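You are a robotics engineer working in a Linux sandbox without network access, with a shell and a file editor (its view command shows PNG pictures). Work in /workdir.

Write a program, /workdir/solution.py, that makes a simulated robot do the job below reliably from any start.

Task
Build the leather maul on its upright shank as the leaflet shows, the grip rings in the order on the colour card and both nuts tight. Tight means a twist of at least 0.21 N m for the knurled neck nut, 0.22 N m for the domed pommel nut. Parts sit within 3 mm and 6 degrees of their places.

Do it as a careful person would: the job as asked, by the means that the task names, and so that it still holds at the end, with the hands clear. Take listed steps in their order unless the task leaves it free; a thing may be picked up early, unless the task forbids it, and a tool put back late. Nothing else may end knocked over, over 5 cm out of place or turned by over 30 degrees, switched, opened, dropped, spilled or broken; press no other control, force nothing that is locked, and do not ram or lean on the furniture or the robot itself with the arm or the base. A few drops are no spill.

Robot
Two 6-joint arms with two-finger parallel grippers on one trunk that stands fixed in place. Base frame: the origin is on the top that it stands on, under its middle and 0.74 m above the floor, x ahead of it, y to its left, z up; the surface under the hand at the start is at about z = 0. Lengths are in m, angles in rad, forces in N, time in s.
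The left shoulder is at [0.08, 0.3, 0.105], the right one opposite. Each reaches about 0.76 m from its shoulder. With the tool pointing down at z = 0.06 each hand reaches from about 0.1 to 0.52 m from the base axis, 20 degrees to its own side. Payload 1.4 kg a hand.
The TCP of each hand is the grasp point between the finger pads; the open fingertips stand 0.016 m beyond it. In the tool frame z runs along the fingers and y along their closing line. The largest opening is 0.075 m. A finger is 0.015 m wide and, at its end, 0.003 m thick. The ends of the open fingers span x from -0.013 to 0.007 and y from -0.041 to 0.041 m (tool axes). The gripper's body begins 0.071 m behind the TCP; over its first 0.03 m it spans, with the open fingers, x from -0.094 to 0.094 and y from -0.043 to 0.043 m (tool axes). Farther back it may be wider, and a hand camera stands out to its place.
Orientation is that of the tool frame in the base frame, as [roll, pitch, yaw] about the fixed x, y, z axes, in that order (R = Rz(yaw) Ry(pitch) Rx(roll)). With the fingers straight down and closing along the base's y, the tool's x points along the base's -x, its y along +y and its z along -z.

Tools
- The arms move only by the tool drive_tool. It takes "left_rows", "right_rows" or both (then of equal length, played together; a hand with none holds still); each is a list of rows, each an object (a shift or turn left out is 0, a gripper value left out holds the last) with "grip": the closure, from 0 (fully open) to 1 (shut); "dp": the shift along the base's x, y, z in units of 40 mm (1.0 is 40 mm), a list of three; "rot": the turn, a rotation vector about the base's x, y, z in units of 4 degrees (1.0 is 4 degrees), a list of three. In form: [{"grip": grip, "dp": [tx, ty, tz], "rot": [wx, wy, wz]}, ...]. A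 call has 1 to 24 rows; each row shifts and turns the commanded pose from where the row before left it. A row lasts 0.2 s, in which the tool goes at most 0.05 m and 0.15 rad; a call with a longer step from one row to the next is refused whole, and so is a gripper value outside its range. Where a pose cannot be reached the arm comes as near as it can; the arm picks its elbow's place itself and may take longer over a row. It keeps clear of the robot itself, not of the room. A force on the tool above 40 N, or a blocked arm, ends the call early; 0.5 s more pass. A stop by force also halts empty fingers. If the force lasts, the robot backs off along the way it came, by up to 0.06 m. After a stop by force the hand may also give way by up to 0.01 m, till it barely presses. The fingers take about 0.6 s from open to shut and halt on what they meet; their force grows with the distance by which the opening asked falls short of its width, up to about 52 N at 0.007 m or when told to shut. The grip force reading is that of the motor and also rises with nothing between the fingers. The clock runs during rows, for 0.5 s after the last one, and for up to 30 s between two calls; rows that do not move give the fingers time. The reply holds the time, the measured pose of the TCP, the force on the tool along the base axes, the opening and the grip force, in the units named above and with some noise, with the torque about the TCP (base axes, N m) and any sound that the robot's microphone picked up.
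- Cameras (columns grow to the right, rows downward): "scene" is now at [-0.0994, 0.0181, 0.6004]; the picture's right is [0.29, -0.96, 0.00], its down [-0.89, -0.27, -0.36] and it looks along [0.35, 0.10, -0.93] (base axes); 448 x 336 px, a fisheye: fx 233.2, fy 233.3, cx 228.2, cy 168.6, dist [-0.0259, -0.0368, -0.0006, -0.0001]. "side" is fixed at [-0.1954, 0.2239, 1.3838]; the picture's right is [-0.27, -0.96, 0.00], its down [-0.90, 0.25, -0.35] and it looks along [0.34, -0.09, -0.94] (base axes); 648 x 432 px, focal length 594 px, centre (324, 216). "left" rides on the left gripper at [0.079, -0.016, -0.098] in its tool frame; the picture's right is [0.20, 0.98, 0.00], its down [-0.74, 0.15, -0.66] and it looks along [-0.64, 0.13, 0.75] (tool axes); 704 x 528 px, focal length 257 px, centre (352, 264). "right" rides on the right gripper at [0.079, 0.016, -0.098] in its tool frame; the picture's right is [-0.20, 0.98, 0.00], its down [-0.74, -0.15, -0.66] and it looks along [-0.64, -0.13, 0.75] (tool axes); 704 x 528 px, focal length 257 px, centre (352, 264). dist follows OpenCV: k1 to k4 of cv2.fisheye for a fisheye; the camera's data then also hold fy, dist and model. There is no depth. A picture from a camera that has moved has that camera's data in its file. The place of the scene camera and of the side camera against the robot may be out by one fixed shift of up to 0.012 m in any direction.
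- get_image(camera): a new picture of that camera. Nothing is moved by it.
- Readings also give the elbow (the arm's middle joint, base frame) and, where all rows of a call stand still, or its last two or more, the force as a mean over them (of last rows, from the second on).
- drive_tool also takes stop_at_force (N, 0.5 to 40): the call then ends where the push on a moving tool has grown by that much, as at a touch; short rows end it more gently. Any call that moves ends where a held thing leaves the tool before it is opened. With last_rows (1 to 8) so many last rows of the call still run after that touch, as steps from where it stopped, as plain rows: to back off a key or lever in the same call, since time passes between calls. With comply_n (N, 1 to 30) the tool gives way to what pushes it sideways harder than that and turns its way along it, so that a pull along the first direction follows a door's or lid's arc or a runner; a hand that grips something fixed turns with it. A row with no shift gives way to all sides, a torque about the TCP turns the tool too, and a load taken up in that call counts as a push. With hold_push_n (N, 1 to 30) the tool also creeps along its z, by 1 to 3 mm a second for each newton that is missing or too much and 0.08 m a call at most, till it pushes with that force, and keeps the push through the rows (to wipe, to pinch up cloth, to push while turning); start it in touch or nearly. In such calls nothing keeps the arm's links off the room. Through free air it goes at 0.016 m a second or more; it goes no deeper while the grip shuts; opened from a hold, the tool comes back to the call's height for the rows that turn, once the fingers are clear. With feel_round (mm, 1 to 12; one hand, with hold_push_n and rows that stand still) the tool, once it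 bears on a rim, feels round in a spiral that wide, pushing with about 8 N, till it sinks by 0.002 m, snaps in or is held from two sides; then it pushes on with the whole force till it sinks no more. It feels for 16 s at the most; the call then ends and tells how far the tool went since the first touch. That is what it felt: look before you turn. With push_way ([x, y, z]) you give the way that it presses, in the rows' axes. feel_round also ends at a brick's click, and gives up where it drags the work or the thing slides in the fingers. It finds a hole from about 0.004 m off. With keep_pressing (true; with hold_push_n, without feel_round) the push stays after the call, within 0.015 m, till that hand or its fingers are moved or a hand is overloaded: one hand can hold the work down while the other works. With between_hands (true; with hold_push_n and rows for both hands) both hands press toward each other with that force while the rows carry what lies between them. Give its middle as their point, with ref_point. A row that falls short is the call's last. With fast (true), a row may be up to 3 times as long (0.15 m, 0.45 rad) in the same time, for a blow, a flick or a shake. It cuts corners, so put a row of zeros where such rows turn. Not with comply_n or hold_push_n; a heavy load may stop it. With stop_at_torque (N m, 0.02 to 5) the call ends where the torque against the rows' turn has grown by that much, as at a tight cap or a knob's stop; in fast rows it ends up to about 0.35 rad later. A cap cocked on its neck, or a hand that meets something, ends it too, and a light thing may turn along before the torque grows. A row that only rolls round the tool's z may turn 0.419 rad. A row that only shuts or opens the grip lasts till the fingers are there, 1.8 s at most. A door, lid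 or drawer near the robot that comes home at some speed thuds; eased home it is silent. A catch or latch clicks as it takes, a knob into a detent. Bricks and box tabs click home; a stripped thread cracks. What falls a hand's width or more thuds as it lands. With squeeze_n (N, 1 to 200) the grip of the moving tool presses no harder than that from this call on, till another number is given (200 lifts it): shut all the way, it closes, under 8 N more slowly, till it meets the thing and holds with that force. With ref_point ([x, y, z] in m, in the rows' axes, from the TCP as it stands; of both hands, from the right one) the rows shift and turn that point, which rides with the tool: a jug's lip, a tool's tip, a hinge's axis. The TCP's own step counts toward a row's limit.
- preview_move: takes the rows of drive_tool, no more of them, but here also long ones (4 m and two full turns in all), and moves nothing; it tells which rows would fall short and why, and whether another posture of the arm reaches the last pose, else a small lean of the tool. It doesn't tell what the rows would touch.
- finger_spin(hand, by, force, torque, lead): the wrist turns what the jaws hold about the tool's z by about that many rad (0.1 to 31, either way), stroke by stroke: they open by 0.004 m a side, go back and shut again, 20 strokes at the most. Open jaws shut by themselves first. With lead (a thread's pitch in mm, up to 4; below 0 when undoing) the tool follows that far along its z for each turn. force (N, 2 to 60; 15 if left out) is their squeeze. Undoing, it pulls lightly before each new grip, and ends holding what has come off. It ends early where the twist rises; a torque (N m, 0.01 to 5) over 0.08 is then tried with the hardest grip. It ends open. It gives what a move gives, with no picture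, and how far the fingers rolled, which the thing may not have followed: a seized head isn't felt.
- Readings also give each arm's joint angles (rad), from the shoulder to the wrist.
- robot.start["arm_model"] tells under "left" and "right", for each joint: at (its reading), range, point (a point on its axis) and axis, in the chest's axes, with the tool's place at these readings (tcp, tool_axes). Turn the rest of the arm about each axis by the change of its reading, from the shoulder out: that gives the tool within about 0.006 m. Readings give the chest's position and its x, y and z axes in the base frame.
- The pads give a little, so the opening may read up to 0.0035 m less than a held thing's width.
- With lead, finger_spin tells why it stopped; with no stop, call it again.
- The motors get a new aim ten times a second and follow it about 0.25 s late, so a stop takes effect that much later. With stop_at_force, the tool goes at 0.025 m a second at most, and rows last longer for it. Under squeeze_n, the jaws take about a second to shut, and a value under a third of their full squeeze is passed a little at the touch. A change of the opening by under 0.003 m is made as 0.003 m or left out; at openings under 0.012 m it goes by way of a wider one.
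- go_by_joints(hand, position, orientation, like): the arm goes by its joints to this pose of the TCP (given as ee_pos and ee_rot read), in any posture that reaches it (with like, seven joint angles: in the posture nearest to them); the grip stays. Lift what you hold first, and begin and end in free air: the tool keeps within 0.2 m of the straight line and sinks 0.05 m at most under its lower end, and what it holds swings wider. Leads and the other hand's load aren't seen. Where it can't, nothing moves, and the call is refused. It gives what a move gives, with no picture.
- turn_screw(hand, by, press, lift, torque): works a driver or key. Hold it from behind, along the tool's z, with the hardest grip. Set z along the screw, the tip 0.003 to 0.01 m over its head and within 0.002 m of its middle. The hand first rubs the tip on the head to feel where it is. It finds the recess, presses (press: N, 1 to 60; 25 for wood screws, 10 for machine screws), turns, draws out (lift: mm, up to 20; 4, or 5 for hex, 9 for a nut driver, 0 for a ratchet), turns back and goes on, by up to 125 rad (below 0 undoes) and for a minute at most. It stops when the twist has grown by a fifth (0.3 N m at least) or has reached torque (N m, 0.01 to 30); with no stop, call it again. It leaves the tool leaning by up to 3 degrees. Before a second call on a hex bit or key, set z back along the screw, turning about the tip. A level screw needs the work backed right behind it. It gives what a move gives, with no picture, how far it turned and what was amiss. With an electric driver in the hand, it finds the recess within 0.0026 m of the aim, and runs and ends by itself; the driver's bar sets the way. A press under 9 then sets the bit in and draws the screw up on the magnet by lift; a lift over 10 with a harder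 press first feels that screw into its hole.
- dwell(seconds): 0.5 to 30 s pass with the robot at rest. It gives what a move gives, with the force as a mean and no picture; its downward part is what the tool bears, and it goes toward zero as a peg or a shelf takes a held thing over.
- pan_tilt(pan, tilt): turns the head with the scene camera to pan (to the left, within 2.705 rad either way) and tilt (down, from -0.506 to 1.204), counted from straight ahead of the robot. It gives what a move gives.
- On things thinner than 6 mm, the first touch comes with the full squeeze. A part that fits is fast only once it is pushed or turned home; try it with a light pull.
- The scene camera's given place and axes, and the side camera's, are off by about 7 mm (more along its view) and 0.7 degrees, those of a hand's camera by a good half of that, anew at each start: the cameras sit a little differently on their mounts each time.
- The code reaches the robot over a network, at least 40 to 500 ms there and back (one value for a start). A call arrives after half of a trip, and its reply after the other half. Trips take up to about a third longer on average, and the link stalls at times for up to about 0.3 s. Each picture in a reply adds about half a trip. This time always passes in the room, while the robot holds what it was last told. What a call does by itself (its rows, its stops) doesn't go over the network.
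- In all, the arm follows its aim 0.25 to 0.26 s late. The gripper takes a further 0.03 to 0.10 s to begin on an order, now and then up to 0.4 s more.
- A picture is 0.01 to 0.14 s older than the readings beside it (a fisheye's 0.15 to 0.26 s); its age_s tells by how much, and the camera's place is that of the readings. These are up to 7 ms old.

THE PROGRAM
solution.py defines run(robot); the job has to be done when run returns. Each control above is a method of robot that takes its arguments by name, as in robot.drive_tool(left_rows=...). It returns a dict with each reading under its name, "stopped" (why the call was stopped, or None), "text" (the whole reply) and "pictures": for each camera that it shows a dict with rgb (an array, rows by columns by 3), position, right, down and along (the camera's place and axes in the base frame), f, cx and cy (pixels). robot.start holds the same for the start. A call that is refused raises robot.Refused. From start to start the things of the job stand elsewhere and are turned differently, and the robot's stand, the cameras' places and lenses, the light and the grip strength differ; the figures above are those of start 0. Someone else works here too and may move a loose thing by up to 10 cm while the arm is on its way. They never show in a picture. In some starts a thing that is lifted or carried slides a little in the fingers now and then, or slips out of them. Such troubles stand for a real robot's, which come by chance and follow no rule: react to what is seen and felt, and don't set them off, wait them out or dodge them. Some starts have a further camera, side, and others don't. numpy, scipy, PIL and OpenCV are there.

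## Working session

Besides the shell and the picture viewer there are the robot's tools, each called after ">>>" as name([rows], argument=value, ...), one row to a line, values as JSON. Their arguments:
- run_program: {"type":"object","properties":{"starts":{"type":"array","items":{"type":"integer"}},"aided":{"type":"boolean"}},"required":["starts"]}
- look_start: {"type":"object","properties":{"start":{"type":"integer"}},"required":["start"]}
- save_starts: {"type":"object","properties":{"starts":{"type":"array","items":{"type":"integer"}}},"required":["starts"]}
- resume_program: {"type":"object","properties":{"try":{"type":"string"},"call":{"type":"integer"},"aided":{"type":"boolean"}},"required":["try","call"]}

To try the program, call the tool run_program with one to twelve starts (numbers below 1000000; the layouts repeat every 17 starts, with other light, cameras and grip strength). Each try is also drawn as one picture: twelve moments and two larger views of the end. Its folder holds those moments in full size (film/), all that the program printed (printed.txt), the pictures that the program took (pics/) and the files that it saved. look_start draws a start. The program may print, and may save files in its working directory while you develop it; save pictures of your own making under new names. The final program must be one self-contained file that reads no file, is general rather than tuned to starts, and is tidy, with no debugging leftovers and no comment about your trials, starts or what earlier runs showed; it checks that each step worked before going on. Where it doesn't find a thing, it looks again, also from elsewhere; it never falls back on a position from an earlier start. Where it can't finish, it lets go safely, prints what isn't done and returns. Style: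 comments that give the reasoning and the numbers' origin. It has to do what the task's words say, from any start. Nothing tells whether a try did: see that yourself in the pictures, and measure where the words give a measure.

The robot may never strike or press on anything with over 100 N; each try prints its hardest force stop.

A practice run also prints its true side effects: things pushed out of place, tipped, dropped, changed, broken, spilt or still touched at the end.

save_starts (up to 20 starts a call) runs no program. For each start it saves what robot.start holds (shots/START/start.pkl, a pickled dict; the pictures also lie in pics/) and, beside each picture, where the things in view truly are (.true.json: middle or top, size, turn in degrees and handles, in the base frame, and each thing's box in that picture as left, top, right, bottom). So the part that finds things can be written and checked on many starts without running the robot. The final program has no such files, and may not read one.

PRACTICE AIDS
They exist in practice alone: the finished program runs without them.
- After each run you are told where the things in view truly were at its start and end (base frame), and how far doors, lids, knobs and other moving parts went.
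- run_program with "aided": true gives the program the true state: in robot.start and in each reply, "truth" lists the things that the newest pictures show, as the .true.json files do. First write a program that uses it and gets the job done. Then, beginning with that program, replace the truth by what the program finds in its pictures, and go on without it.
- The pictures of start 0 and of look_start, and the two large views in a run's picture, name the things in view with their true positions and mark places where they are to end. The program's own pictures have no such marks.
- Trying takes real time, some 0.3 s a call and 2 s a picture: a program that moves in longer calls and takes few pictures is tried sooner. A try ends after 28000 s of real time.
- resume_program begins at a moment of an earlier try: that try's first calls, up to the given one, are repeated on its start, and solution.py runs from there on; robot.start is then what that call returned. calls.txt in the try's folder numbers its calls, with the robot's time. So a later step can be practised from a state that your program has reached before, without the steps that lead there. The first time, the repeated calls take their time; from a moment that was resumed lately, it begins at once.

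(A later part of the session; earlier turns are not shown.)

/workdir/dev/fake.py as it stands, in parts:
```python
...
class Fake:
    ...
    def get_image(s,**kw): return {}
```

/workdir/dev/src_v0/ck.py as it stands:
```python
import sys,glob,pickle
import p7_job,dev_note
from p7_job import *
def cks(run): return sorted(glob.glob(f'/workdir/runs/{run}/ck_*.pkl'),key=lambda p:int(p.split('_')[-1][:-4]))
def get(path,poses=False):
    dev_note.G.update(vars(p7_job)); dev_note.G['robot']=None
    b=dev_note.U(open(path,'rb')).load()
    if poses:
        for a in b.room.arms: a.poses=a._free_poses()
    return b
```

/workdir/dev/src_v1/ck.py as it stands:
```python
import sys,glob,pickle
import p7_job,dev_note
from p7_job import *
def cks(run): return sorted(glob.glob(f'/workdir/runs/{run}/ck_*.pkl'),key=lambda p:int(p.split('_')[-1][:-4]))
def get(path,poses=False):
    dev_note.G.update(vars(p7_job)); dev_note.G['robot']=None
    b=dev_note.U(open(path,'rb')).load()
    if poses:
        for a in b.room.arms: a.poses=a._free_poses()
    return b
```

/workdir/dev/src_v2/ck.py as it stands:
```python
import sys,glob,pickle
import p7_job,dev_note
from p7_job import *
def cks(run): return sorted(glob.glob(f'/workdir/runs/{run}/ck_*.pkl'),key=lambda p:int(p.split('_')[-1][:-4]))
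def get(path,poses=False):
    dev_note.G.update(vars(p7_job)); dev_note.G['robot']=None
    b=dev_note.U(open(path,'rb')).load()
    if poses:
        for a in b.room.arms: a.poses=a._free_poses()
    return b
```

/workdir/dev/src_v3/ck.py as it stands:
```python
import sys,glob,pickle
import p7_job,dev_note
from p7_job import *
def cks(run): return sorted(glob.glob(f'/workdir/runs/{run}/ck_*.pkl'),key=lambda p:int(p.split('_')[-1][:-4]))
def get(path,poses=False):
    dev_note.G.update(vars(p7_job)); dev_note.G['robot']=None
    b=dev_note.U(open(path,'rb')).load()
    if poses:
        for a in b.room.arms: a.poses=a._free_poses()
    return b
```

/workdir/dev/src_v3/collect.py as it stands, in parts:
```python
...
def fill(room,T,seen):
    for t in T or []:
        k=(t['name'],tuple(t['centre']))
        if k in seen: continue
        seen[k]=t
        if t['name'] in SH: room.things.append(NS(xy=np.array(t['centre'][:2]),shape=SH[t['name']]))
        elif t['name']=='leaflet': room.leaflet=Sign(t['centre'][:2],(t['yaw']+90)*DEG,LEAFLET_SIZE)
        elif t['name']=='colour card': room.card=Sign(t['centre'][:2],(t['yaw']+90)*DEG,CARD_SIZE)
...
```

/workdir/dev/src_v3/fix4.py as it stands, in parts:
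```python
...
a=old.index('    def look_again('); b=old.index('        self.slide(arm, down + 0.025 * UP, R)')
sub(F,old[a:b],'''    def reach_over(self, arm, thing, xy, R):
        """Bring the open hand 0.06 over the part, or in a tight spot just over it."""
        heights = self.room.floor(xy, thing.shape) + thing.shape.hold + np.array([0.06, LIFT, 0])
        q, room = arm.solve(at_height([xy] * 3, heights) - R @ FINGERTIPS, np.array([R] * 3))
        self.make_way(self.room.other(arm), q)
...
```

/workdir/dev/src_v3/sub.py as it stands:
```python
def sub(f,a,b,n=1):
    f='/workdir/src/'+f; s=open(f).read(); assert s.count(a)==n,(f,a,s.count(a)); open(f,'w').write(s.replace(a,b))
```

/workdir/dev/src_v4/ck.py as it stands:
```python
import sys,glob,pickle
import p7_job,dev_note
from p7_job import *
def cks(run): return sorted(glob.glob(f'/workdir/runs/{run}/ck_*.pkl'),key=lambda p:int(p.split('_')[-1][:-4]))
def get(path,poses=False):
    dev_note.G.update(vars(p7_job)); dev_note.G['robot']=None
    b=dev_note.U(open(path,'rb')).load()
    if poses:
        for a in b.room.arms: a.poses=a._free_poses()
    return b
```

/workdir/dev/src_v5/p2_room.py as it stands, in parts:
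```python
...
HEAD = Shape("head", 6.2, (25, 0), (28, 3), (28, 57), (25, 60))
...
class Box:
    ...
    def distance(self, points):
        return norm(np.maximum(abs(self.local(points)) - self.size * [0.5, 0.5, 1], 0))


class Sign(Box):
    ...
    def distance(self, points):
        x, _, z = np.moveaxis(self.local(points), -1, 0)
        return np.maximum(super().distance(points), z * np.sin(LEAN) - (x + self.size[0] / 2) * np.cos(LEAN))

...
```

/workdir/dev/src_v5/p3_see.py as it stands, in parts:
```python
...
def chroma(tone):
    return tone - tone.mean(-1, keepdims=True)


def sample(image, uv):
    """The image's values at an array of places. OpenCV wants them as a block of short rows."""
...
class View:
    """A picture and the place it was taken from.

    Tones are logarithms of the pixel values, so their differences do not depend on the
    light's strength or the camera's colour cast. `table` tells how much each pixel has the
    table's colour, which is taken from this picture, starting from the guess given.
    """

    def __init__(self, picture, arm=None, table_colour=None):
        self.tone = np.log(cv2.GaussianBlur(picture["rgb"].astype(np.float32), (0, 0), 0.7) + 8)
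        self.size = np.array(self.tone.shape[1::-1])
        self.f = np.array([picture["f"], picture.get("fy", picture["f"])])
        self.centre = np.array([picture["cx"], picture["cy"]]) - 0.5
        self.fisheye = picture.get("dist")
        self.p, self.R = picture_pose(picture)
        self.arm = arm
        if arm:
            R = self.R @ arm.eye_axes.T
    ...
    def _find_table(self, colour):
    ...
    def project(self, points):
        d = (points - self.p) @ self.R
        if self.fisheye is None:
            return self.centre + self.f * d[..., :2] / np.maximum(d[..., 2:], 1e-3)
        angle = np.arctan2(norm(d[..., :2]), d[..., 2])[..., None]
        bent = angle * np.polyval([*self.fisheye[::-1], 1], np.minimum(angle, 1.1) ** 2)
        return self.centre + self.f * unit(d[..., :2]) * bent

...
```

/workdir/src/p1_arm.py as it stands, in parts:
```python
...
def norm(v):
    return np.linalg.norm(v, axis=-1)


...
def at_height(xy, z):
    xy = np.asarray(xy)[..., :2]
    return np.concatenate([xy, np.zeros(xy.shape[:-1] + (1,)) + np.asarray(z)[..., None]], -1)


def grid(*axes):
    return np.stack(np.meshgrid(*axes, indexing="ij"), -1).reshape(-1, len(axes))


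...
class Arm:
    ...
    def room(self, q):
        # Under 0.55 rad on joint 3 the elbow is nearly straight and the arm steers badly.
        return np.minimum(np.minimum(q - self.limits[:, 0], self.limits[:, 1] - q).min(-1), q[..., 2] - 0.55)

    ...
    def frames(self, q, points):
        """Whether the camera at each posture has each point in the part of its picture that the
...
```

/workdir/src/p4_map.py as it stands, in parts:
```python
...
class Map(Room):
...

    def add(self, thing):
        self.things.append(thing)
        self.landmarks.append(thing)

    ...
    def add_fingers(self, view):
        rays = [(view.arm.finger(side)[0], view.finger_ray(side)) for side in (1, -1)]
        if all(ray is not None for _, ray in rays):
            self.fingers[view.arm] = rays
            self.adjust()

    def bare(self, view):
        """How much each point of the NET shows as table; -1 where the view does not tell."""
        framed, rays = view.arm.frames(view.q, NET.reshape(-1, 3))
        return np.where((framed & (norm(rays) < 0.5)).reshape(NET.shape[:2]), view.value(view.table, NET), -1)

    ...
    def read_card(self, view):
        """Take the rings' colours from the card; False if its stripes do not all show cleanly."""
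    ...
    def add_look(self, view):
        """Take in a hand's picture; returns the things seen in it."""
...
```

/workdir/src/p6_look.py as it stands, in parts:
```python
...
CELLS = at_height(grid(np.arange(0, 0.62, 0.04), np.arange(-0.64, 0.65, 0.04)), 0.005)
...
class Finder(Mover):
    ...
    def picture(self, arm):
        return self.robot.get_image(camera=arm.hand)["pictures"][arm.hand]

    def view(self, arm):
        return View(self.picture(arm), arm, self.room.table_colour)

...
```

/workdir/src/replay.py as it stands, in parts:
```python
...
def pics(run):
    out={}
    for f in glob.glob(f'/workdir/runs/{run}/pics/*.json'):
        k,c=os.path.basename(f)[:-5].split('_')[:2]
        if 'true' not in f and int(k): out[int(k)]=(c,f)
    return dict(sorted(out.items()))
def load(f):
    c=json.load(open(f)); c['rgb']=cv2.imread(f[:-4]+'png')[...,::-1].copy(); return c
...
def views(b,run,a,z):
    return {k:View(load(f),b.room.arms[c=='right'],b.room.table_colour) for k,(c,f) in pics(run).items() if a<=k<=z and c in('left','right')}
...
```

```bash
cd /workdir/src; export OMP_NUM_THREADS=1; cat replay.py | head -40; cat > t50.py <<'EOF'
from replay import *
from ck import get,cks
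run='048_start201'
b=get(cks(run)[0]); room=b.room
th=[t for t in room.things if t.shape is HEAD][0]
V=views(b,run,20,102)
out=[]
for k in (26,66,72,75,84,87):
    v=V[k]
    c=at_height(th.xy,0.03)
    u=v.project(c).astype(int)
    img=(np.exp(v.tone)-8).clip(0,255).astype(np.uint8)
    tb=np.dstack([(v.table*255).astype(np.uint8)]*3)
    pad=lambda a: np.pad(a,((100,100),(100,100),(0,0)))[u[1]:u[1]+200,u[0]:u[0]+200]
    out.append(np.vstack([pad(img),pad(tb)]))
    print(k,v.p.round(3))
cv2.imwrite('../view/a.png',np.hstack(out)[...,::-1]); print('ok')
EOF
python3 t50.py 2>&1 | tail
```

```text
import sys,json,glob,os,pickle,cv2
from p7_job import *
import dev_note
def pics(run):
    out={}
    for f in glob.glob(f'/workdir/runs/{run}/pics/*.json'):
        k,c=os.path.basename(f)[:-5].split('_')[:2]
        if 'true' not in f and int(k): out[int(k)]=(c,f)
    return dict(sorted(out.items()))
def load(f):
    c=json.load(open(f)); c['rgb']=cv2.imread(f[:-4]+'png')[...,::-1].copy(); return c
class Fake:
    def __init__(s,start): s.start=start
def rebuild(run,last):
    """map from the survey pictures (numbers up to last)"""
    start=pickle.load(open(f'/workdir/shots/{run.split("start")[1]}/start.pkl','rb'))
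    b=Builder(Fake(start)); P=pics(run); room=b.room
    it=iter([f for k,(c,f) in P.items() if c=='scene'])
    b.overview=lambda pan=0,tilt=1: View(load(next(it)),None,room.table_colour)
    b.find_fixtures()
    seq={a:iter([f for k,(c,f) in P.items() if c==a.hand and k<=last]) for a in room.arms}
    def scan(arm,points,weights,used):
        f=next(seq[arm],None)
        if not f: return None
        p=load(f); v=View(p,arm,room.table_colour); used.append(v.q); room.add_look(v); return p,np.zeros(len(points))
    b.scan=scan; b.park=lambda a:True
    b.survey()
    for k,(c,f) in P.items():
        if k>last and c in('left','right') and room.read_card(View(load(f),room.arms[c=='right'],room.table_colour)): break
    del b.scan,b.park,b.overview
    room.things=[t for t in room.things if t.sightings]; room.assign(0); room.adjust()
    return b
def views(b,run,a,z):
    return {k:View(load(f),b.room.arms[c=='right'],b.room.table_colour) for k,(c,f) in pics(run).items() if a<=k<=z and c in('left','right')}
def save(b,path):
    dev_note.G.update(vars(sys.modules['p7_job'])); b.robot=None
    for a in b.room.arms: a.poses=None
    with open(path,'wb') as f: dev_note.P(f).dump(b)
26 [0.18 0.35 0.26]
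66 [0.3  0.46 0.21]
72 [0.34 0.35 0.25]
75 [0.16 0.53 0.21]
84 [0.34 0.35 0.25]
87 [0.16 0.53 0.21]
ok
```

View /workdir/view/a.png

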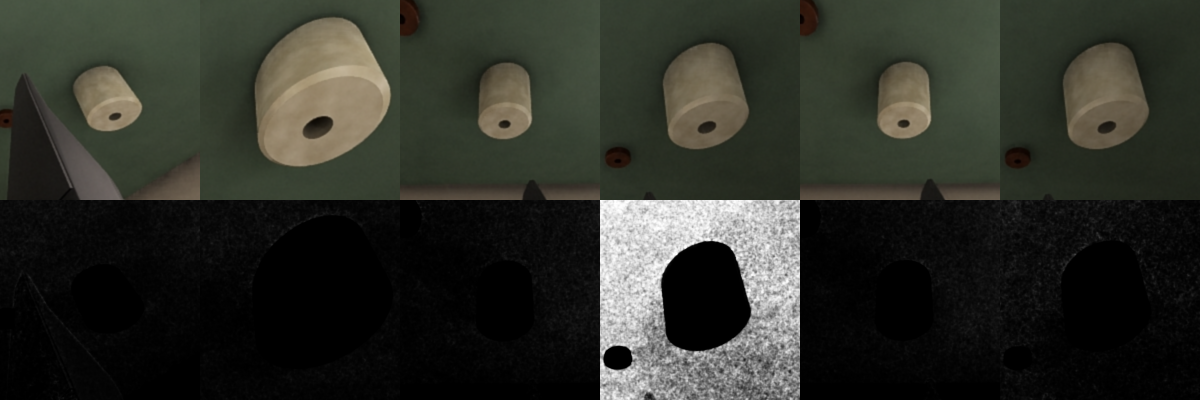

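```bash
cd /workdir/src; export OMP_NUM_THREADS=1; cat > t51.py <<'EOF'
from replay import *
from ck import get,cks
run='048_start201'
b=get(cks(run)[0]); room=b.room
np.set_printoptions(precision=3,suppress=True)
print('scene',room.table_colour)
V=views(b,run,1,102)
ims=[]
for k,v in V.items():
    pts=CELLS[(room.distance(CELLS)>0.03)&(CELLS[:,0]>0.1)&(CELLS[:,0]<0.55)]
    fr=v.arm.frames(v.q,pts)[0]
    c=np.median(chroma(sample(v.tone,v.project(pts[fr]))),0) if fr.sum() else 0
    print(k,v.arm.hand,fr.sum(),c,v.table_colour,v.tone.mean().round(2),v.table.mean().round(2))
    if k in (66,72,75,87,26,9): ims.append(cv2.resize((np.exp(v.tone)-8).clip(0,255).astype(np.uint8),None,fx=.5,fy=.5))
cv2.imwrite('../view/a.png',np.vstack([np.hstack(ims[:2]+ims[2:3]),np.hstack(ims[-3:])])[...,::-1]); print('ok')
EOF
python3 t51.py 2>&1 | cut -c1-150 | tail -50
```

```text
scene [-0.115  0.126 -0.011]
14 left 73 [-0.018  0.109 -0.089] [-0.024  0.113 -0.089] 4.52 0.42
18 left 32 [-0.024  0.109 -0.082] [-0.021  0.112 -0.092] 4.36 0.33
22 left 14 [-0.03   0.114 -0.084] [-0.027  0.112 -0.085] 4.46 0.42
26 left 32 [-0.023  0.117 -0.092] [-0.087  0.092 -0.004] 4.49 0.04
29 left 24 [-0.012  0.116 -0.106] [-0.015  0.115 -0.1  ] 4.36 0.35
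31 left 19 [-0.023  0.115 -0.091] [-0.023  0.115 -0.093] 4.46 0.53
35 left 15 [-0.027  0.115 -0.087] [-0.027  0.113 -0.087] 4.59 0.35
41 right 18 [-0.035  0.114 -0.078] [-0.029  0.109 -0.079] 4.62 0.39
43 right 25 [-0.016  0.098 -0.079] [-0.027  0.109 -0.081] 4.29 0.35
46 right 15 [-0.026  0.112 -0.086] [-0.026  0.11  -0.082] 4.34 0.35
48 right 48 [-0.019  0.107 -0.085] [-0.028  0.109 -0.08 ] 4.46 0.43
51 right 16 [-0.025  0.113 -0.086] [-0.131  0.147 -0.015] 4.27 0.07
55 right 54 [-0.02   0.114 -0.095] [-0.028  0.112 -0.084] 4.4 0.28
57 right 32 [-0.025  0.114 -0.086] [-0.034  0.113 -0.079] 4.39 0.34
63 left 3 [-0.003  0.113 -0.117] [-0.115  0.126 -0.011] 4.5 0.01
66 left 17 [-0.012  0.119 -0.103] [-0.115  0.126 -0.011] 4.39 0.01
72 left 40 [-0.011  0.114 -0.105] [-0.115  0.126 -0.011] 4.33 0.03
75 left 40 [-0.019  0.107 -0.091] [-0.026  0.092 -0.067] 4.29 0.42
78 left 17 [-0.013  0.118 -0.105] [-0.115  0.126 -0.011] 4.27 0.01
84 left 39 [-0.011  0.114 -0.101] [-0.115  0.126 -0.011] 4.39 0.03
87 left 41 [-0.018  0.106 -0.09 ] [-0.086  0.109 -0.015] 4.22 0.06
94 right 25 [-0.026  0.102 -0.078] [-0.029  0.11  -0.08 ] 4.37 0.36
99 left 25 [-0.018  0.112 -0.091] [-0.115  0.126 -0.011] 4.33 0.03
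101 left 26 [-0.013  0.116 -0.103] [-0.078  0.081 -0.004] 4.41 0.05
ok
```

```bash
cd /workdir/src; export OMP_NUM_THREADS=1; grep -n "table_colour\|View(" p*.py | cut -c1-170; ls ../runs | tail -50 | tr '\n' ' '; sed -n 1,253p p1_arm.py
```

```text
p3_see.py:33:    def __init__(self, picture, arm=None, table_colour=None):
p3_see.py:45:        self._find_table(table_colour)
p3_see.py:59:        self.table_colour = colour
p3_see.py:201:        return chroma(tone) - self.table_colour + tone.mean() - level
p3_see.py:288:    unlike = [norm(chroma(sample(view.tone, view.project(points))) - view.table_colour) for points in (inner, outer)]
p4_map.py:92:        self.table_colour = None
p4_map.py:194:        self.white = chroma(paper) - view.table_colour
p6_look.py:18:        return View(self.picture(arm), arm, self.room.table_colour)
p6_look.py:24:        return View(self.robot.get_image(camera="scene")["pictures"]["scene"], None, self.room.table_colour)
p6_look.py:43:            self.room.table_colour = views[0].table_colour
p6_look.py:79:        self.room.add_look(View(picture, arm, self.room.table_colour))
p6_look.py:102:            room.add_fingers(View(dict(pictures[0], rgb=np.median([p["rgb"] for p in pictures], 0)), arm, room.table_colour))
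p6_look.py:105:        views = [View(picture, arm, room.table_colour) for picture, arm in views]
p6_look.py:182:            bares += [room.bare(View(picture, arm, room.table_colour))] if picture else []
p6_look.py:197:                views += [View(seen[0], arm, self.room.table_colour)] if seen else []
035_start121 036_start121 037_start121 038_start121 039_start121 040_start121 041_start131 041_start148 042_start131 043_start153 043_start155 043_start162 043_start164 043_start165 043_start169 044_start155 044_start170 044_start171 044_start173 044_start174 044_start175 045_start176 045_start177 045_start178 045_start179 045_start180 045_start181 045_start182 045_start183 045_start184 045_start185 045_start186 046_start187 046_start188 046_start189 046_start190 046_start191 046_start192 046_start193 046_start194 046_start195 046_start196 046_start197 046_start198 048_start199 048_start200 048_start201 048_start202 048_start203 048_start204 import cv2
import numpy as np
from scipy.ndimage import maximum_filter
from scipy.optimize import linear_sum_assignment
from scipy.spatial.distance import cdist
from scipy.spatial.transform import Rotation

UP = np.array([0.0, 0.0, 1.0])
DEG = np.pi / 180
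from dev_note import note, checkpoint, dump, dump_seat, true_state, true_nut  # dev


class Trouble(Exception):
    """A step that did not work; the text says which."""


# ---------------------------------------------------------------------------- geometry

def norm(v):
    return np.linalg.norm(v, axis=-1)


def unit(v):
    return v / np.maximum(norm(v), 1e-12)[..., None]


def rot(vector):
    return Rotation.from_rotvec(vector).as_matrix()


def rotvec(R):
    return Rotation.from_matrix(R).as_rotvec()


def turn(axis, angle):
    """Rotations about x, y or z (0, 1, 2) for an array of angles."""
    i, j = (axis + 1) % 3, (axis + 2) % 3
    R = np.zeros(np.shape(angle) + (3, 3))
    R[..., axis, axis] = 1
    R[..., i, i] = R[..., j, j] = np.cos(angle)
    R[..., j, i] = np.sin(angle)
    R[..., i, j] = -R[..., j, i]
    return R


def aim(yaw, pitch):
    """Tool axes with the closing line level and the fingers `pitch` up from straight down,
    leaning toward the compass direction `yaw`."""
    return turn(2, yaw) @ turn(1, np.pi - pitch)


def at_height(xy, z):
    xy = np.asarray(xy)[..., :2]
    return np.concatenate([xy, np.zeros(xy.shape[:-1] + (1,)) + np.asarray(z)[..., None]], -1)


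def grid(*axes):
    return np.stack(np.meshgrid(*axes, indexing="ij"), -1).reshape(-1, len(axes))


COMPASS = turn(2, np.arange(16) * np.pi / 8)[..., 0]      # level directions all round


def picture_pose(picture):
    axes = np.array([picture["right"], picture["down"], picture["along"]]).T
    return np.array(picture["position"], float), Rotation.from_matrix(axes).as_matrix()


# ---------------------------------------------------------------------------- one arm

# Balls that cover the gripper, as x, y, z, radius in tool axes: the data sheet's spans, and
# the fingers' taper as the hand's own camera shows it. A finger's y counts from its pad.
FINGER_BALLS = np.array([[-0.003, 0.002, 0.010, 0.009], [-0.005, 0.004, -0.006, 0.012],
                         [-0.012, 0.008, -0.028, 0.017], [-0.008, 0.013, -0.058, 0.019],
                         [-0.045, 0.013, -0.058, 0.024]])
BODY_BALLS = np.array([[-0.019, 0.022, -0.092, 0.028], [-0.019, -0.022, -0.092, 0.028],
                       [-0.069, 0.022, -0.092, 0.028], [-0.069, -0.022, -0.092, 0.028],
                       [-0.078, 0.0, -0.084, 0.020], [-0.044, 0.0, -0.125, 0.036],
                       [-0.044, 0.0, -0.170, 0.055]])
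FULL_GAP = 0.075
# Corners of the last 36 mm of a finger, from its outline in the hand's own pictures.
FINGER_END = np.array([[5.2, 0.5, 16], [5.2, 3.5, 16], [-7.4, 0.5, 16], [-7.4, 3.5, 16],
                       [-8.2, 0.5, -20], [6.1, 0.5, -20], [6.1, 8.6, -20]]) / 1000


class Arm:
    """Kinematics of one arm, as read and as it truly stands.

    Joint angles q always mean readings. The true pose differs from the read one by degrees
    and centimetres; `errors` describes that and is estimated from the arm's own pictures:
    6 joint offsets, sag per N m of joints 2 to 4, shift (3) and tilt (2) of the foot, and
    shift (3) and turn (3) of the camera on its mount. USUAL and SPREAD are the mean and the
    scatter that such fits give for this make of arm; its foot leans back by a degree.
    """

    USUAL = np.r_[np.zeros(6), 0.06 * DEG, np.zeros(6), -1 * DEG, np.zeros(6)]
    SPREAD = np.r_[np.array([0.7, 1.2, 1.2, 3, 1.5, 3, 0.05, 0.15, 0.35]) * DEG, 0.015, 0.008, 0.006,
                   [0.45 * DEG] * 2, [0.004] * 3, [0.35 * DEG] * 3]
    AXES = (2, 1, 1, 1, 0, 2)

    def __init__(self, start, hand):
        self.hand = hand
        self.errors = self.USUAL
        self.load = None
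        self.opened = FULL_GAP            # how wide the fingers were when they were last open
        self._measure(start["arm_model"][hand], np.array(start["chest position"]))
        self.read(start)
        p, R = self.fk(self.q)
        eye, eye_axes = picture_pose(start["pictures"][hand])
        self.eye, self.eye_axes = R.T @ (eye - p), R.T @ eye_axes
        self.poses = self._free_poses()

    def _measure(self, model, chest):
        """Link vectors, from the maker's model turned back to where the arm stands straight up."""
        used = [i for i, axis in enumerate(model["axis"]) if np.any(axis)]
        axes, points = unit(np.array(model["axis"])[used]), np.array(model["point"])[used] + chest
        tcp = np.array(model["tcp"]) + chest
        straight = np.array([0, 0, 0, 0, np.pi / 2, 0])
        for i in reversed(range(6)):
            R = rot(axes[i] * (straight[i] - model["at"][used[i]]))
            tcp = points[i] + R @ (tcp - points[i])
            points[i + 1:] = points[i] + (points[i + 1:] - points[i]) @ R.T
            axes[i + 1:] = axes[i + 1:] @ R.T
        sign = np.sign(axes[range(6), self.AXES])
        self.limits = np.sort((np.array(model["range"])[used] - straight[:, None]) * sign[:, None])
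        wrist = [points[5, 0], 0, points[4, 2]]
        nodes = np.array([points[0] * [1, 1, 0], *points[1:4], wrist, wrist, tcp])
        nodes[:, 1] = points[0, 1]
        self.foot, self.links = nodes[0], np.diff(nodes, axis=0)

    def _free_poses(self):
        """A fixed spread of postures above the table, to look from and to route through."""
        low = [0.10, -110 * DEG, 0.10, -70 * DEG, -15 * DEG, -20 * DEG]
        high = [0.45, 110 * DEG, 0.40, 70 * DEG, 65 * DEG, 20 * DEG]
        reach, bearing, z, yaw, pitch, roll = np.random.default_rng(0).uniform(low, high, (30000, 6)).T
        p = self.foot + np.c_[reach * np.cos(bearing), reach * np.sin(bearing), z]
        q = self.ik(p, aim(bearing + yaw, pitch) @ turn(2, roll))[0]
        return q[self.allowed(q, 0.12)]

    def allowed(self, q, room):
        """Whether the joints have that much room and the hand is over the table. Nothing is
        known of what stands beside and behind it."""
        p = self.fk(q)[0]
        return (self.room(q) > room) & (abs(p[:, 1]) < 0.52) & (p[:, 0] > 0.08)

    def read(self, reply):
        R = Rotation.from_euler("xyz", reply[self.hand + "_ee_rot"]).as_matrix()
        self.q = self.ik(np.array(reply[self.hand + "_ee_pos"]), R)[0]
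        self.gap = reply[self.hand + "_finger_gap"]
        self.force = np.array(reply[self.hand + "_force"])
        self.torque = np.array(reply[self.hand + "_wrist_torque"])

    def _chain(self, q):
        """Places of foot, joints and TCP, and the tool's axes."""
        R, points = np.eye(3), [self.foot + np.zeros(q.shape[:-1] + (3,))]
        for i, axis in enumerate(self.AXES):
            R = R @ turn(axis, q[..., i])
            points.append(points[-1] + R @ self.links[i])
        return np.stack(points, -2), R

    def fk(self, q):
        points, R = self._chain(q)
        return points[..., -1, :], R

    def ik(self, p, R):
        """Elbow-up joint angles, and the room (rad) left to the nearest limit."""
        wrist = p - R @ self.links[5] - self.foot
        q1 = np.arctan2(wrist[..., 1], wrist[..., 0])
        M = turn(2, -q1) @ R
        lean = np.arctan2(M[..., 0, 2], M[..., 2, 2]) % (2 * np.pi)
        q5 = -np.arcsin(np.clip(M[..., 1, 2], -1, 1))
        q6 = np.arctan2(M[..., 1, 0], M[..., 1, 1])
        x = norm(wrist[..., :2]) - self.links[0, 0] - self.links[3, 2] * np.sin(lean)
        z = wrist[..., 2] - self.links[0, 2] - self.links[3, 2] * np.cos(lean)
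        a, b = norm(self.links[1:3])
        bend = np.arccos(np.clip((x * x + z * z - a * a - b * b) / (2 * a * b), -1, 1))
        q2 = np.arctan2(x, z) - np.arctan2(b * np.sin(bend), a + b * np.cos(bend))
        q3 = bend - np.arctan2(self.links[2, 0], self.links[2, 2])
        q = np.stack([q1, q2, q3, lean - q2 - q3, q5, q6], -1)
        return q, self.room(q)

    def room(self, q):
        # Under 0.55 rad on joint 3 the elbow is nearly straight and the arm steers badly.
        return np.minimum(np.minimum(q - self.limits[:, 0], self.limits[:, 1] - q).min(-1), q[..., 2] - 0.55)

    def _bend(self, q, errors):
        """True joint angles less read ones. Weights (N m at full lever) are rough guesses for an
        arm of this size; the estimated sag makes up for them."""
        hand = 1.3 * np.sin(q[..., 1:4].sum(-1))
        forearm = 4.8 * np.sin(q[..., 1:3].sum(-1) + np.arctan2(self.links[2, 0], self.links[2, 2]))
        upper_arm = 8.0 * np.sin(q[..., 1])
        bend = np.zeros(q.shape) + errors[:6]
        bend[..., 1:4] += errors[6:9] * np.stack([hand + forearm + upper_arm, hand + forearm, hand], -1)
        return bend

    def true_foot(self):
        return self.foot + self.errors[9:12]

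    def skeleton(self, q, errors=None):
        errors = self.errors if errors is None else errors
        points, R = self._chain(q + self._bend(q, errors))
        tilt = rot([*errors[12:14], 0])
        return self.foot + errors[9:12] + (points - self.foot) @ tilt.T, tilt @ R

    def tool(self, q=None, errors=None):
        """Where the TCP truly is, and the tool's true axes."""
        points, R = self.skeleton(self.q if q is None else q, errors)
        return points[..., -1, :], R

    def camera(self, q=None, errors=None):
        errors = self.errors if errors is None else errors
        p, R = self.tool(q, errors)
        return p + R @ (self.eye + errors[14:17]), R @ rot(errors[17:20]) @ self.eye_axes

    def solve(self, p, R):
        """Readings at which the tool truly stands at p, R, and their room."""
        tilt = rot([*self.errors[12:14], 0])
        true, room = self.ik(self.foot + (p - self.foot - self.errors[9:12]) @ tilt, tilt.T @ R)
        q = true - self._bend(true - self._bend(true, self.errors), self.errors)
        return q, np.minimum(room + 0.1, self.room(q))

    def frames(self, q, points):
        """Whether the camera at each posture has each point in the part of its picture that the
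        fingers leave free, and the lines from the camera to the points."""
        eye, axes = self.camera(q)
        rays = points - eye[..., None, :]
        local = rays @ axes
        across, down = np.moveaxis(local[..., :2] / np.maximum(local[..., 2:], 1e-3), -1, 0)
        return (abs(across) < 1.2) & (down > -0.88) & (down < np.where(abs(across) > 0.7, 0, -0.3)), rays

    def finger(self, side):
        """Corners of a finger's end (side 1 or -1) in tool axes."""
        return (FINGER_END + [0, self.gap / 2, 0]) * [1, side, 1]

    def hand_balls(self, gap):
        """Fingers first, then body, camera and what is carried."""
        finger = FINGER_BALLS + [0, gap / 2, 0, 0]
        # The camera is a cube behind its lens, on a stalk from the wrist; the other hand's pictures show both.
        camera = self.eye - 0.014 * self.eye_axes[:, 2]
        stalk = np.linspace([-0.02, 0, -0.125, 0.012], [*camera, 0.012], 6)[1:-1]
        balls = [finger, finger * [1, -1, 1, 1], BODY_BALLS, stalk, [[*camera, 0.023]]]
        if self.load:
            balls.append([[*self.load.centre, self.load.shape.bulk]])
        return np.concatenate(balls)

    def balls(self, q=None, gap=None, errors=None):
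        """Centres and radii of balls that cover the hand and then, five each, forearm and upper arm."""
        points, R = self.skeleton(self.q if q is None else q, errors)
        hand = self.hand_balls(self.gap if gap is None else gap)
        along = np.linspace(1, 0.2, 5)[:, None]
        centres = [points[..., 6:, :] + hand[:, :3] @ np.swapaxes(R, -1, -2)]
        centres += [points[..., [i], :] * (1 - along) + points[..., [i + 1], :] * along for i in (2, 1)]
        return np.concatenate(centres, -2), np.r_[hand[:, 3], [0.045] * 10]
```

```bash
cd /workdir/src; export OMP_NUM_THREADS=1; cat > t52.py <<'EOF'
from replay import *
np.set_printoptions(precision=3,suppress=True)
G=at_height(grid(np.linspace(0.1,0.5,40),np.linspace(-0.45,0.45,90)),0)
def est(pic):
    v=View(pic,None,np.zeros(3))
    d=(G-v.p)@v.R
    a,dn=(d[:,:2]/np.maximum(d[:,2:],1e-3)).T
    fr=(abs(a)<1.2)&(dn>-0.88)&(dn<np.where(abs(a)>0.7,0,-0.3))
    if fr.sum()<10: return np.full(3,np.nan),0
    c=np.median(sample(chroma(v.tone),v.project(G[fr])),0)
    v._find_table(c)
    return v.table_colour,fr.sum()
for run in sorted(os.listdir('../runs')):
    if run<'043': continue
    P=pics(run)
    sc=[f for k,(c,f) in P.items() if c=='scene']
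    if not sc: continue
    s=View(load(sc[0])).table_colour
    line=f'{run} {s}'
    for hand in ('left','right'):
        E=[est(load(f)) for f in [f for k,(c,f) in P.items() if c==hand][:7]]
        C=np.array([e[0] for e in E]); m=np.nanmedian(C,0)
        line+=f' | {hand[0]} d={norm(m-s):.3f} worst={np.max(norm(C-m)):.3f} n>={min(e[1] for e in E)}'
    print(line)
EOF
python3 t52.py 2>&1 | cut -c1-150 | tail -50
```

```text
043_start153 [-0.127  0.13  -0.002] | l d=0.090 worst=0.016 n>=574 | r d=0.064 worst=0.014 n>=114
043_start155 [-0.071  0.113 -0.04 ] | l d=0.067 worst=0.051 n>=377 | r d=0.027 worst=0.036 n>=49
043_start162 [-0.096  0.121 -0.023] | l d=0.071 worst=0.017 n>=432 | r d=0.074 worst=0.011 n>=275
043_start164 [-0.014  0.12  -0.106] | l d=0.043 worst=0.049 n>=405 | r d=0.030 worst=0.030 n>=64
043_start165 [-0.028  0.129 -0.102] | l d=0.008 worst=0.030 n>=258 | r d=0.009 worst=0.024 n>=534
043_start169 [-0.029  0.127 -0.098] | l d=0.054 worst=0.007 n>=452 | r d=0.026 worst=0.146 n>=305
044_start155 [-0.071  0.113 -0.04 ] | l d=0.086 worst=0.062 n>=417 | r d=0.027 worst=0.011 n>=14
044_start170 [-0.006  0.131 -0.124] | l d=0.003 worst=0.018 n>=459 | r d=0.031 worst=0.016 n>=423
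044_start171 [-0.035  0.122 -0.086] | l d=0.116 worst=0.010 n>=522 | r d=0.045 worst=0.017 n>=327
044_start173 [-0.026  0.12  -0.093] | l d=0.018 worst=0.019 n>=235 | r d=0.021 worst=0.015 n>=267
044_start174 [-0.075  0.115 -0.04 ] | l d=0.022 worst=0.019 n>=109 | r d=0.073 worst=0.010 n>=422
044_start175 [-0.032  0.116 -0.083] | l d=0.011 worst=0.010 n>=399 | r d=0.013 worst=nan n>=0
045_start176 [-0.041  0.12  -0.079] | l d=0.065 worst=0.021 n>=283 | r d=0.009 worst=0.016 n>=117
045_start177 [-0.011  0.115 -0.103] | l d=0.049 worst=0.013 n>=459 | r d=0.052 worst=0.006 n>=521
045_start178 [-0.008  0.118 -0.111] | l d=0.054 worst=0.022 n>=596 | r d=0.029 worst=nan n>=0
045_start179 [-0.096  0.131 -0.035] | l d=0.052 worst=0.019 n>=301 | r d=0.015 worst=0.009 n>=537
045_start180 [ 0.012  0.116 -0.127] | l d=0.036 worst=0.016 n>=509 | r d=0.047 worst=0.006 n>=514
045_start181 [-0.089  0.143 -0.054] | l d=0.106 worst=0.044 n>=403 | r d=0.050 worst=0.021 n>=69
045_start182 [-0.001  0.116 -0.115] | l d=0.009 worst=0.017 n>=237 | r d=0.029 worst=0.016 n>=275
045_start183 [-0.046  0.128 -0.08 ] | l d=0.072 worst=0.016 n>=110 | r d=0.028 worst=0.045 n>=275
045_start184 [-0.045  0.115 -0.071] | l d=0.040 worst=0.024 n>=163 | r d=0.023 worst=0.008 n>=617
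045_start185 [-0.031  0.11  -0.079] | l d=0.007 worst=0.009 n>=221 | r d=0.021 worst=0.004 n>=528
045_start186 [-0.046  0.113 -0.066] | l d=0.002 worst=0.015 n>=476 | r d=0.029 worst=0.150 n>=96
046_start187 [-0.053  0.119 -0.064] | l d=0.018 worst=0.035 n>=464 | r d=0.027 worst=0.141 n>=145
046_start188 [-0.071  0.113 -0.04 ] | l d=0.146 worst=0.010 n>=593 | r d=0.042 worst=0.136 n>=302
046_start189 [-0.005  0.118 -0.113] | l d=0.028 worst=0.009 n>=459 | r d=0.025 worst=0.009 n>=502
046_start190 [-0.024  0.124 -0.101] | l d=0.043 worst=nan n>=0 | r d=0.016 worst=0.006 n>=490
046_start191 [-0.02   0.125 -0.104] | l d=0.010 worst=0.021 n>=171 | r d=0.019 worst=0.009 n>=456
046_start192 [-0.029  0.13  -0.1  ] | l d=0.116 worst=0.013 n>=453 | r d=0.023 worst=0.005 n>=527
046_start193 [-0.048  0.118 -0.067] | l d=0.028 worst=0.025 n>=395 | r d=0.094 worst=0.021 n>=488
046_start194 [-0.003  0.112 -0.107] | l d=0.045 worst=0.025 n>=227 | r d=0.015 worst=0.030 n>=527
046_start195 [-0.043  0.14  -0.097] | l d=0.059 worst=0.011 n>=474 | r d=0.032 worst=0.025 n>=102
046_start196 [-0.047  0.124 -0.075] | l d=0.091 worst=0.025 n>=462 | r d=0.011 worst=0.022 n>=325
046_start197 [-0.046  0.116 -0.071] | l d=0.037 worst=0.012 n>=501 | r d=0.018 worst=0.009 n>=528
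046_start198 [-0.03   0.107 -0.077] | l d=0.008 worst=0.028 n>=270 | r d=0.046 worst=0.017 n>=89
048_start199 [-0.063  0.129 -0.065] | l d=0.028 worst=0.013 n>=228 | r d=0.009 worst=0.005 n>=275
048_start200 [-0.014  0.116 -0.102] | l d=0.008 worst=0.012 n>=399 | r d=0.025 worst=0.016 n>=319
048_start201 [-0.115  0.126 -0.011] | l d=0.124 worst=0.012 n>=267 | r d=0.113 worst=0.007 n>=522
048_start202 [-0.06   0.137 -0.076] | l d=0.026 worst=0.017 n>=229 | r d=0.037 worst=0.005 n>=551
048_start203 [-0.05   0.128 -0.077] | l d=0.011 worst=0.013 n>=532 | r d=0.024 worst=0.146 n>=202
048_start204 [-0.043  0.113 -0.068] | l d=0.031 worst=0.029 n>=464 | r d=0.033 worst=0.026 n>=424
```

```bash
cd /workdir/src; export OMP_NUM_THREADS=1; cat > fix12.py <<'EOF'
from sub import sub
sub('p3_see.py','''    light's strength or the camera's colour cast. `table` tells how much each pixel has the
    table's colour, which is taken from this picture, starting from the guess given.
    """

    def __init__(self, picture, arm=None, table_colour=None):''','''    light's strength or the camera's colour cast. `table` tells how much each pixel has the
    table's colour. The cameras differ in that colour as much as green does from grey, so the
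    first guess comes from `swatches`, which this camera's first pictures of the table fill.
    """

    def __init__(self, picture, arm, swatches):''')
sub('p3_see.py','''        self._find_table(table_colour)

    def _find_table(self, colour):
        colours = chroma(self.tone)
        if colour is None:
            ahead = at_height(grid(np.linspace(0.1, 0.4, 30), np.linspace(-0.25, 0.25, 50)), 0)
            colour = np.median(sample(colours, self.project(ahead)), 0)
        some = colours[::4, ::4].reshape(-1, 3)
''','''        self._find_table(swatches)

    def _find_table(self, swatches):
        colours = chroma(self.tone)
        if len(swatches) < 3000:
            ahead = at_height(grid(np.linspace(0.1, 0.45, 35), np.linspace(-0.4, 0.4, 80)), 0)
            framed = self.arm.frames(self.q, ahead)[0] if self.arm else abs(ahead[:, 1]) < 0.25
            swatches.extend(sample(colours, self.project(ahead[framed])))
        some = colours[::4, ::4].reshape(-1, 3)
        colour = np.median(swatches or some, 0)
''') if False else None
sub('p3_see.py','''        self._find_table(table_colour)

    def _find_table(self, colour):
        colours = chroma(self.tone)
        if colour is None:
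            ahead = at_height(grid(np.linspace(0.1, 0.4, 30), np.linspace(-0.25, 0.25, 50)), 0)
            colour = np.median(sample(colours, self.project(ahead)), 0)
        some = colours[::4, ::4].reshape(-1, 3)
''','''        self._find_table(swatches)

    def _find_table(self, swatches):
        colours = chroma(self.tone)
        if len(swatches) < 3000:
            ahead = at_height(grid(np.linspace(0.1, 0.45, 35), np.linspace(-0.4, 0.4, 80)), 0)
            framed = self.arm.frames(self.q, ahead)[0] if self.arm else abs(ahead[:, 1]) < 0.25
            swatches.extend(sample(colours, self.project(ahead[framed])))
        some = colours[::4, ::4].reshape(-1, 3)
        colour = np.median(swatches or some, 0)
''')
sub('p4_map.py','''        self.table_colour = None
''','''        self.swatches = {camera: [] for camera in (None, *self.arms)}
''')
sub('p4_map.py','''    def add(self, thing):
''','''    def view(self, picture, arm=None):
        return View(picture, arm, self.swatches[arm])

    def add(self, thing):
''')
sub('p6_look.py','View(self.picture(arm), arm, self.room.table_colour)','self.room.view(self.picture(arm), arm)')
sub('p6_look.py','View(self.robot.get_image(camera="scene")["pictures"]["scene"], None, self.room.table_colour)','self.room.view(self.robot.get_image(camera="scene")["pictures"]["scene"])')
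sub('p6_look.py','''            self.room.table_colour = views[0].table_colour
''','')
sub('p6_look.py','self.room.add_look(View(picture, arm, self.room.table_colour))','self.room.add_look(self.room.view(picture, arm))')
sub('p6_look.py','room.add_fingers(View(dict(pictures[0], rgb=np.median([p["rgb"] for p in pictures], 0)), arm, room.table_colour))','room.add_fingers(room.view(dict(pictures[0], rgb=np.median([p["rgb"] for p in pictures], 0)), arm))')
sub('p6_look.py','[View(picture, arm, room.table_colour) for picture, arm in views]','[room.view(picture, arm) for picture, arm in views]')
sub('p6_look.py','room.bare(View(picture, arm, room.table_colour))','room.bare(room.view(picture, arm))')
sub('p6_look.py','[View(seen[0], arm, self.room.table_colour)]','[self.room.view(seen[0], arm)]')
sub('replay.py','b.overview=lambda pan=0,tilt=1: View(load(next(it)),None,room.table_colour)','b.overview=lambda pan=0,tilt=1: room.view(load(next(it)))')
sub('replay.py','v=View(p,arm,room.table_colour)','v=room.view(p,arm)')
sub('replay.py',"room.read_card(View(load(f),room.arms[c=='right'],room.table_colour))","room.read_card(room.view(load(f),room.arms[c=='right']))")
sub('replay.py',"""    return {k:View(load(f),b.room.arms[c=='right'],b.room.table_colour) for""","""    if not hasattr(b.room,'swatches'):
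        b.room.swatches={c:[] for c in (None,*b.room.arms)}
        for k,(c,f) in pics(run).items():
            if k<70 and c in('left','right'): b.room.view(load(f),b.room.arms[c=='right'])
    return {k:b.room.view(load(f),b.room.arms[c=='right']) for""")
EOF
python3 fix12.py; grep -n "table_colour" p*.py dev_note.py | cut -c1-140; python3 t49.py 2>&1 | cut -c1-160 | head -30
```

```text
p3_see.py:62:        self.table_colour = colour
p3_see.py:204:        return chroma(tone) - self.table_colour + tone.mean() - level
p3_see.py:291:    unlike = [norm(chroma(sample(view.tone, view.project(points))) - view.table_colour) for points in (inner, outer)]
p4_map.py:197:        self.white = chroma(paper) - view.table_colour
[0.33 0.57] 1
26 0.36 uv [498. 265.] [(0.76, 'he', array([-4.,  1.]))] [('he', np.float64(0.98))] fit 0.98 [-6. -2.  3.] True
31 0.28 uv [623. 252.] [(0.61, 'he', array([-4.,  1.]))] [] fit 0.89 [-5. -2.  2.] False
41 0.77 uv [392. 305.] [] [] fit 0.79 [ 3. 25. -6.] True
43 0.67 uv [488. 304.] [] [] fit 0.26 [ 1. 16. -6.] True
46 0.71 uv [278. 291.] [] [] fit 0.15 [ -6. -34.   9.] True
48 0.73 uv [591. 274.] [] [] fit 0.79 [-3. -8.  1.] True
51 0.58 uv [ 62. 299.] [] [] fit 0.81 [-2. -3.  0.] True
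55 0.62 uv [663. 153.] [(0.59, 'he', array([-0.,  1.]))] [('he', np.float64(0.85))] fit 0.85 [-1. -2.  1.] True
66 0.22 uv [537. 106.] [(0.79, 'he', array([-4.,  1.]))] [('he', np.float64(0.9))] fit 0.9 [-4. -0.  3.] True
72 0.31 uv [388. 159.] [(0.74, 'he', array([-4.,  1.]))] [('he', np.float64(0.97))] fit 0.97 [-4. -2.  4.] True
75 0.26 uv [470. 147.] [(0.76, 'he', array([-0.,  1.]))] [('he', np.float64(0.97))] fit 0.96 [-5. -1.  3.] True
78 0.22 uv [532. 113.] [(0.74, 'he', array([-4.,  1.]))] [('he', np.float64(0.91))] fit 0.91 [-3. -2.  3.] True
84 0.31 uv [389. 160.] [(0.75, 'he', array([-4.,  1.]))] [('he', np.float64(0.96))] fit 0.96 [-3. -2.  4.] True
87 0.26 uv [471. 145.] [(0.76, 'he', array([-0.,  1.]))] [('he', np.float64(0.96))] fit 0.96 [-5. -0.  3.] True
94 0.7 uv [468. 301.] [] [] fit 0.25 [ 4. 22. -8.] True
99 0.29 uv [470. 276.] [(0.52, 'he', array([-4.,  1.]))] [('he', np.float64(0.75))] fit 0.75 [-3. -2.  3.] True
101 0.29 uv [653. 173.] [(0.48, 'he', array([-0.,  1.]))] [] fit 0.64 [-3. -3.  2.] False
```

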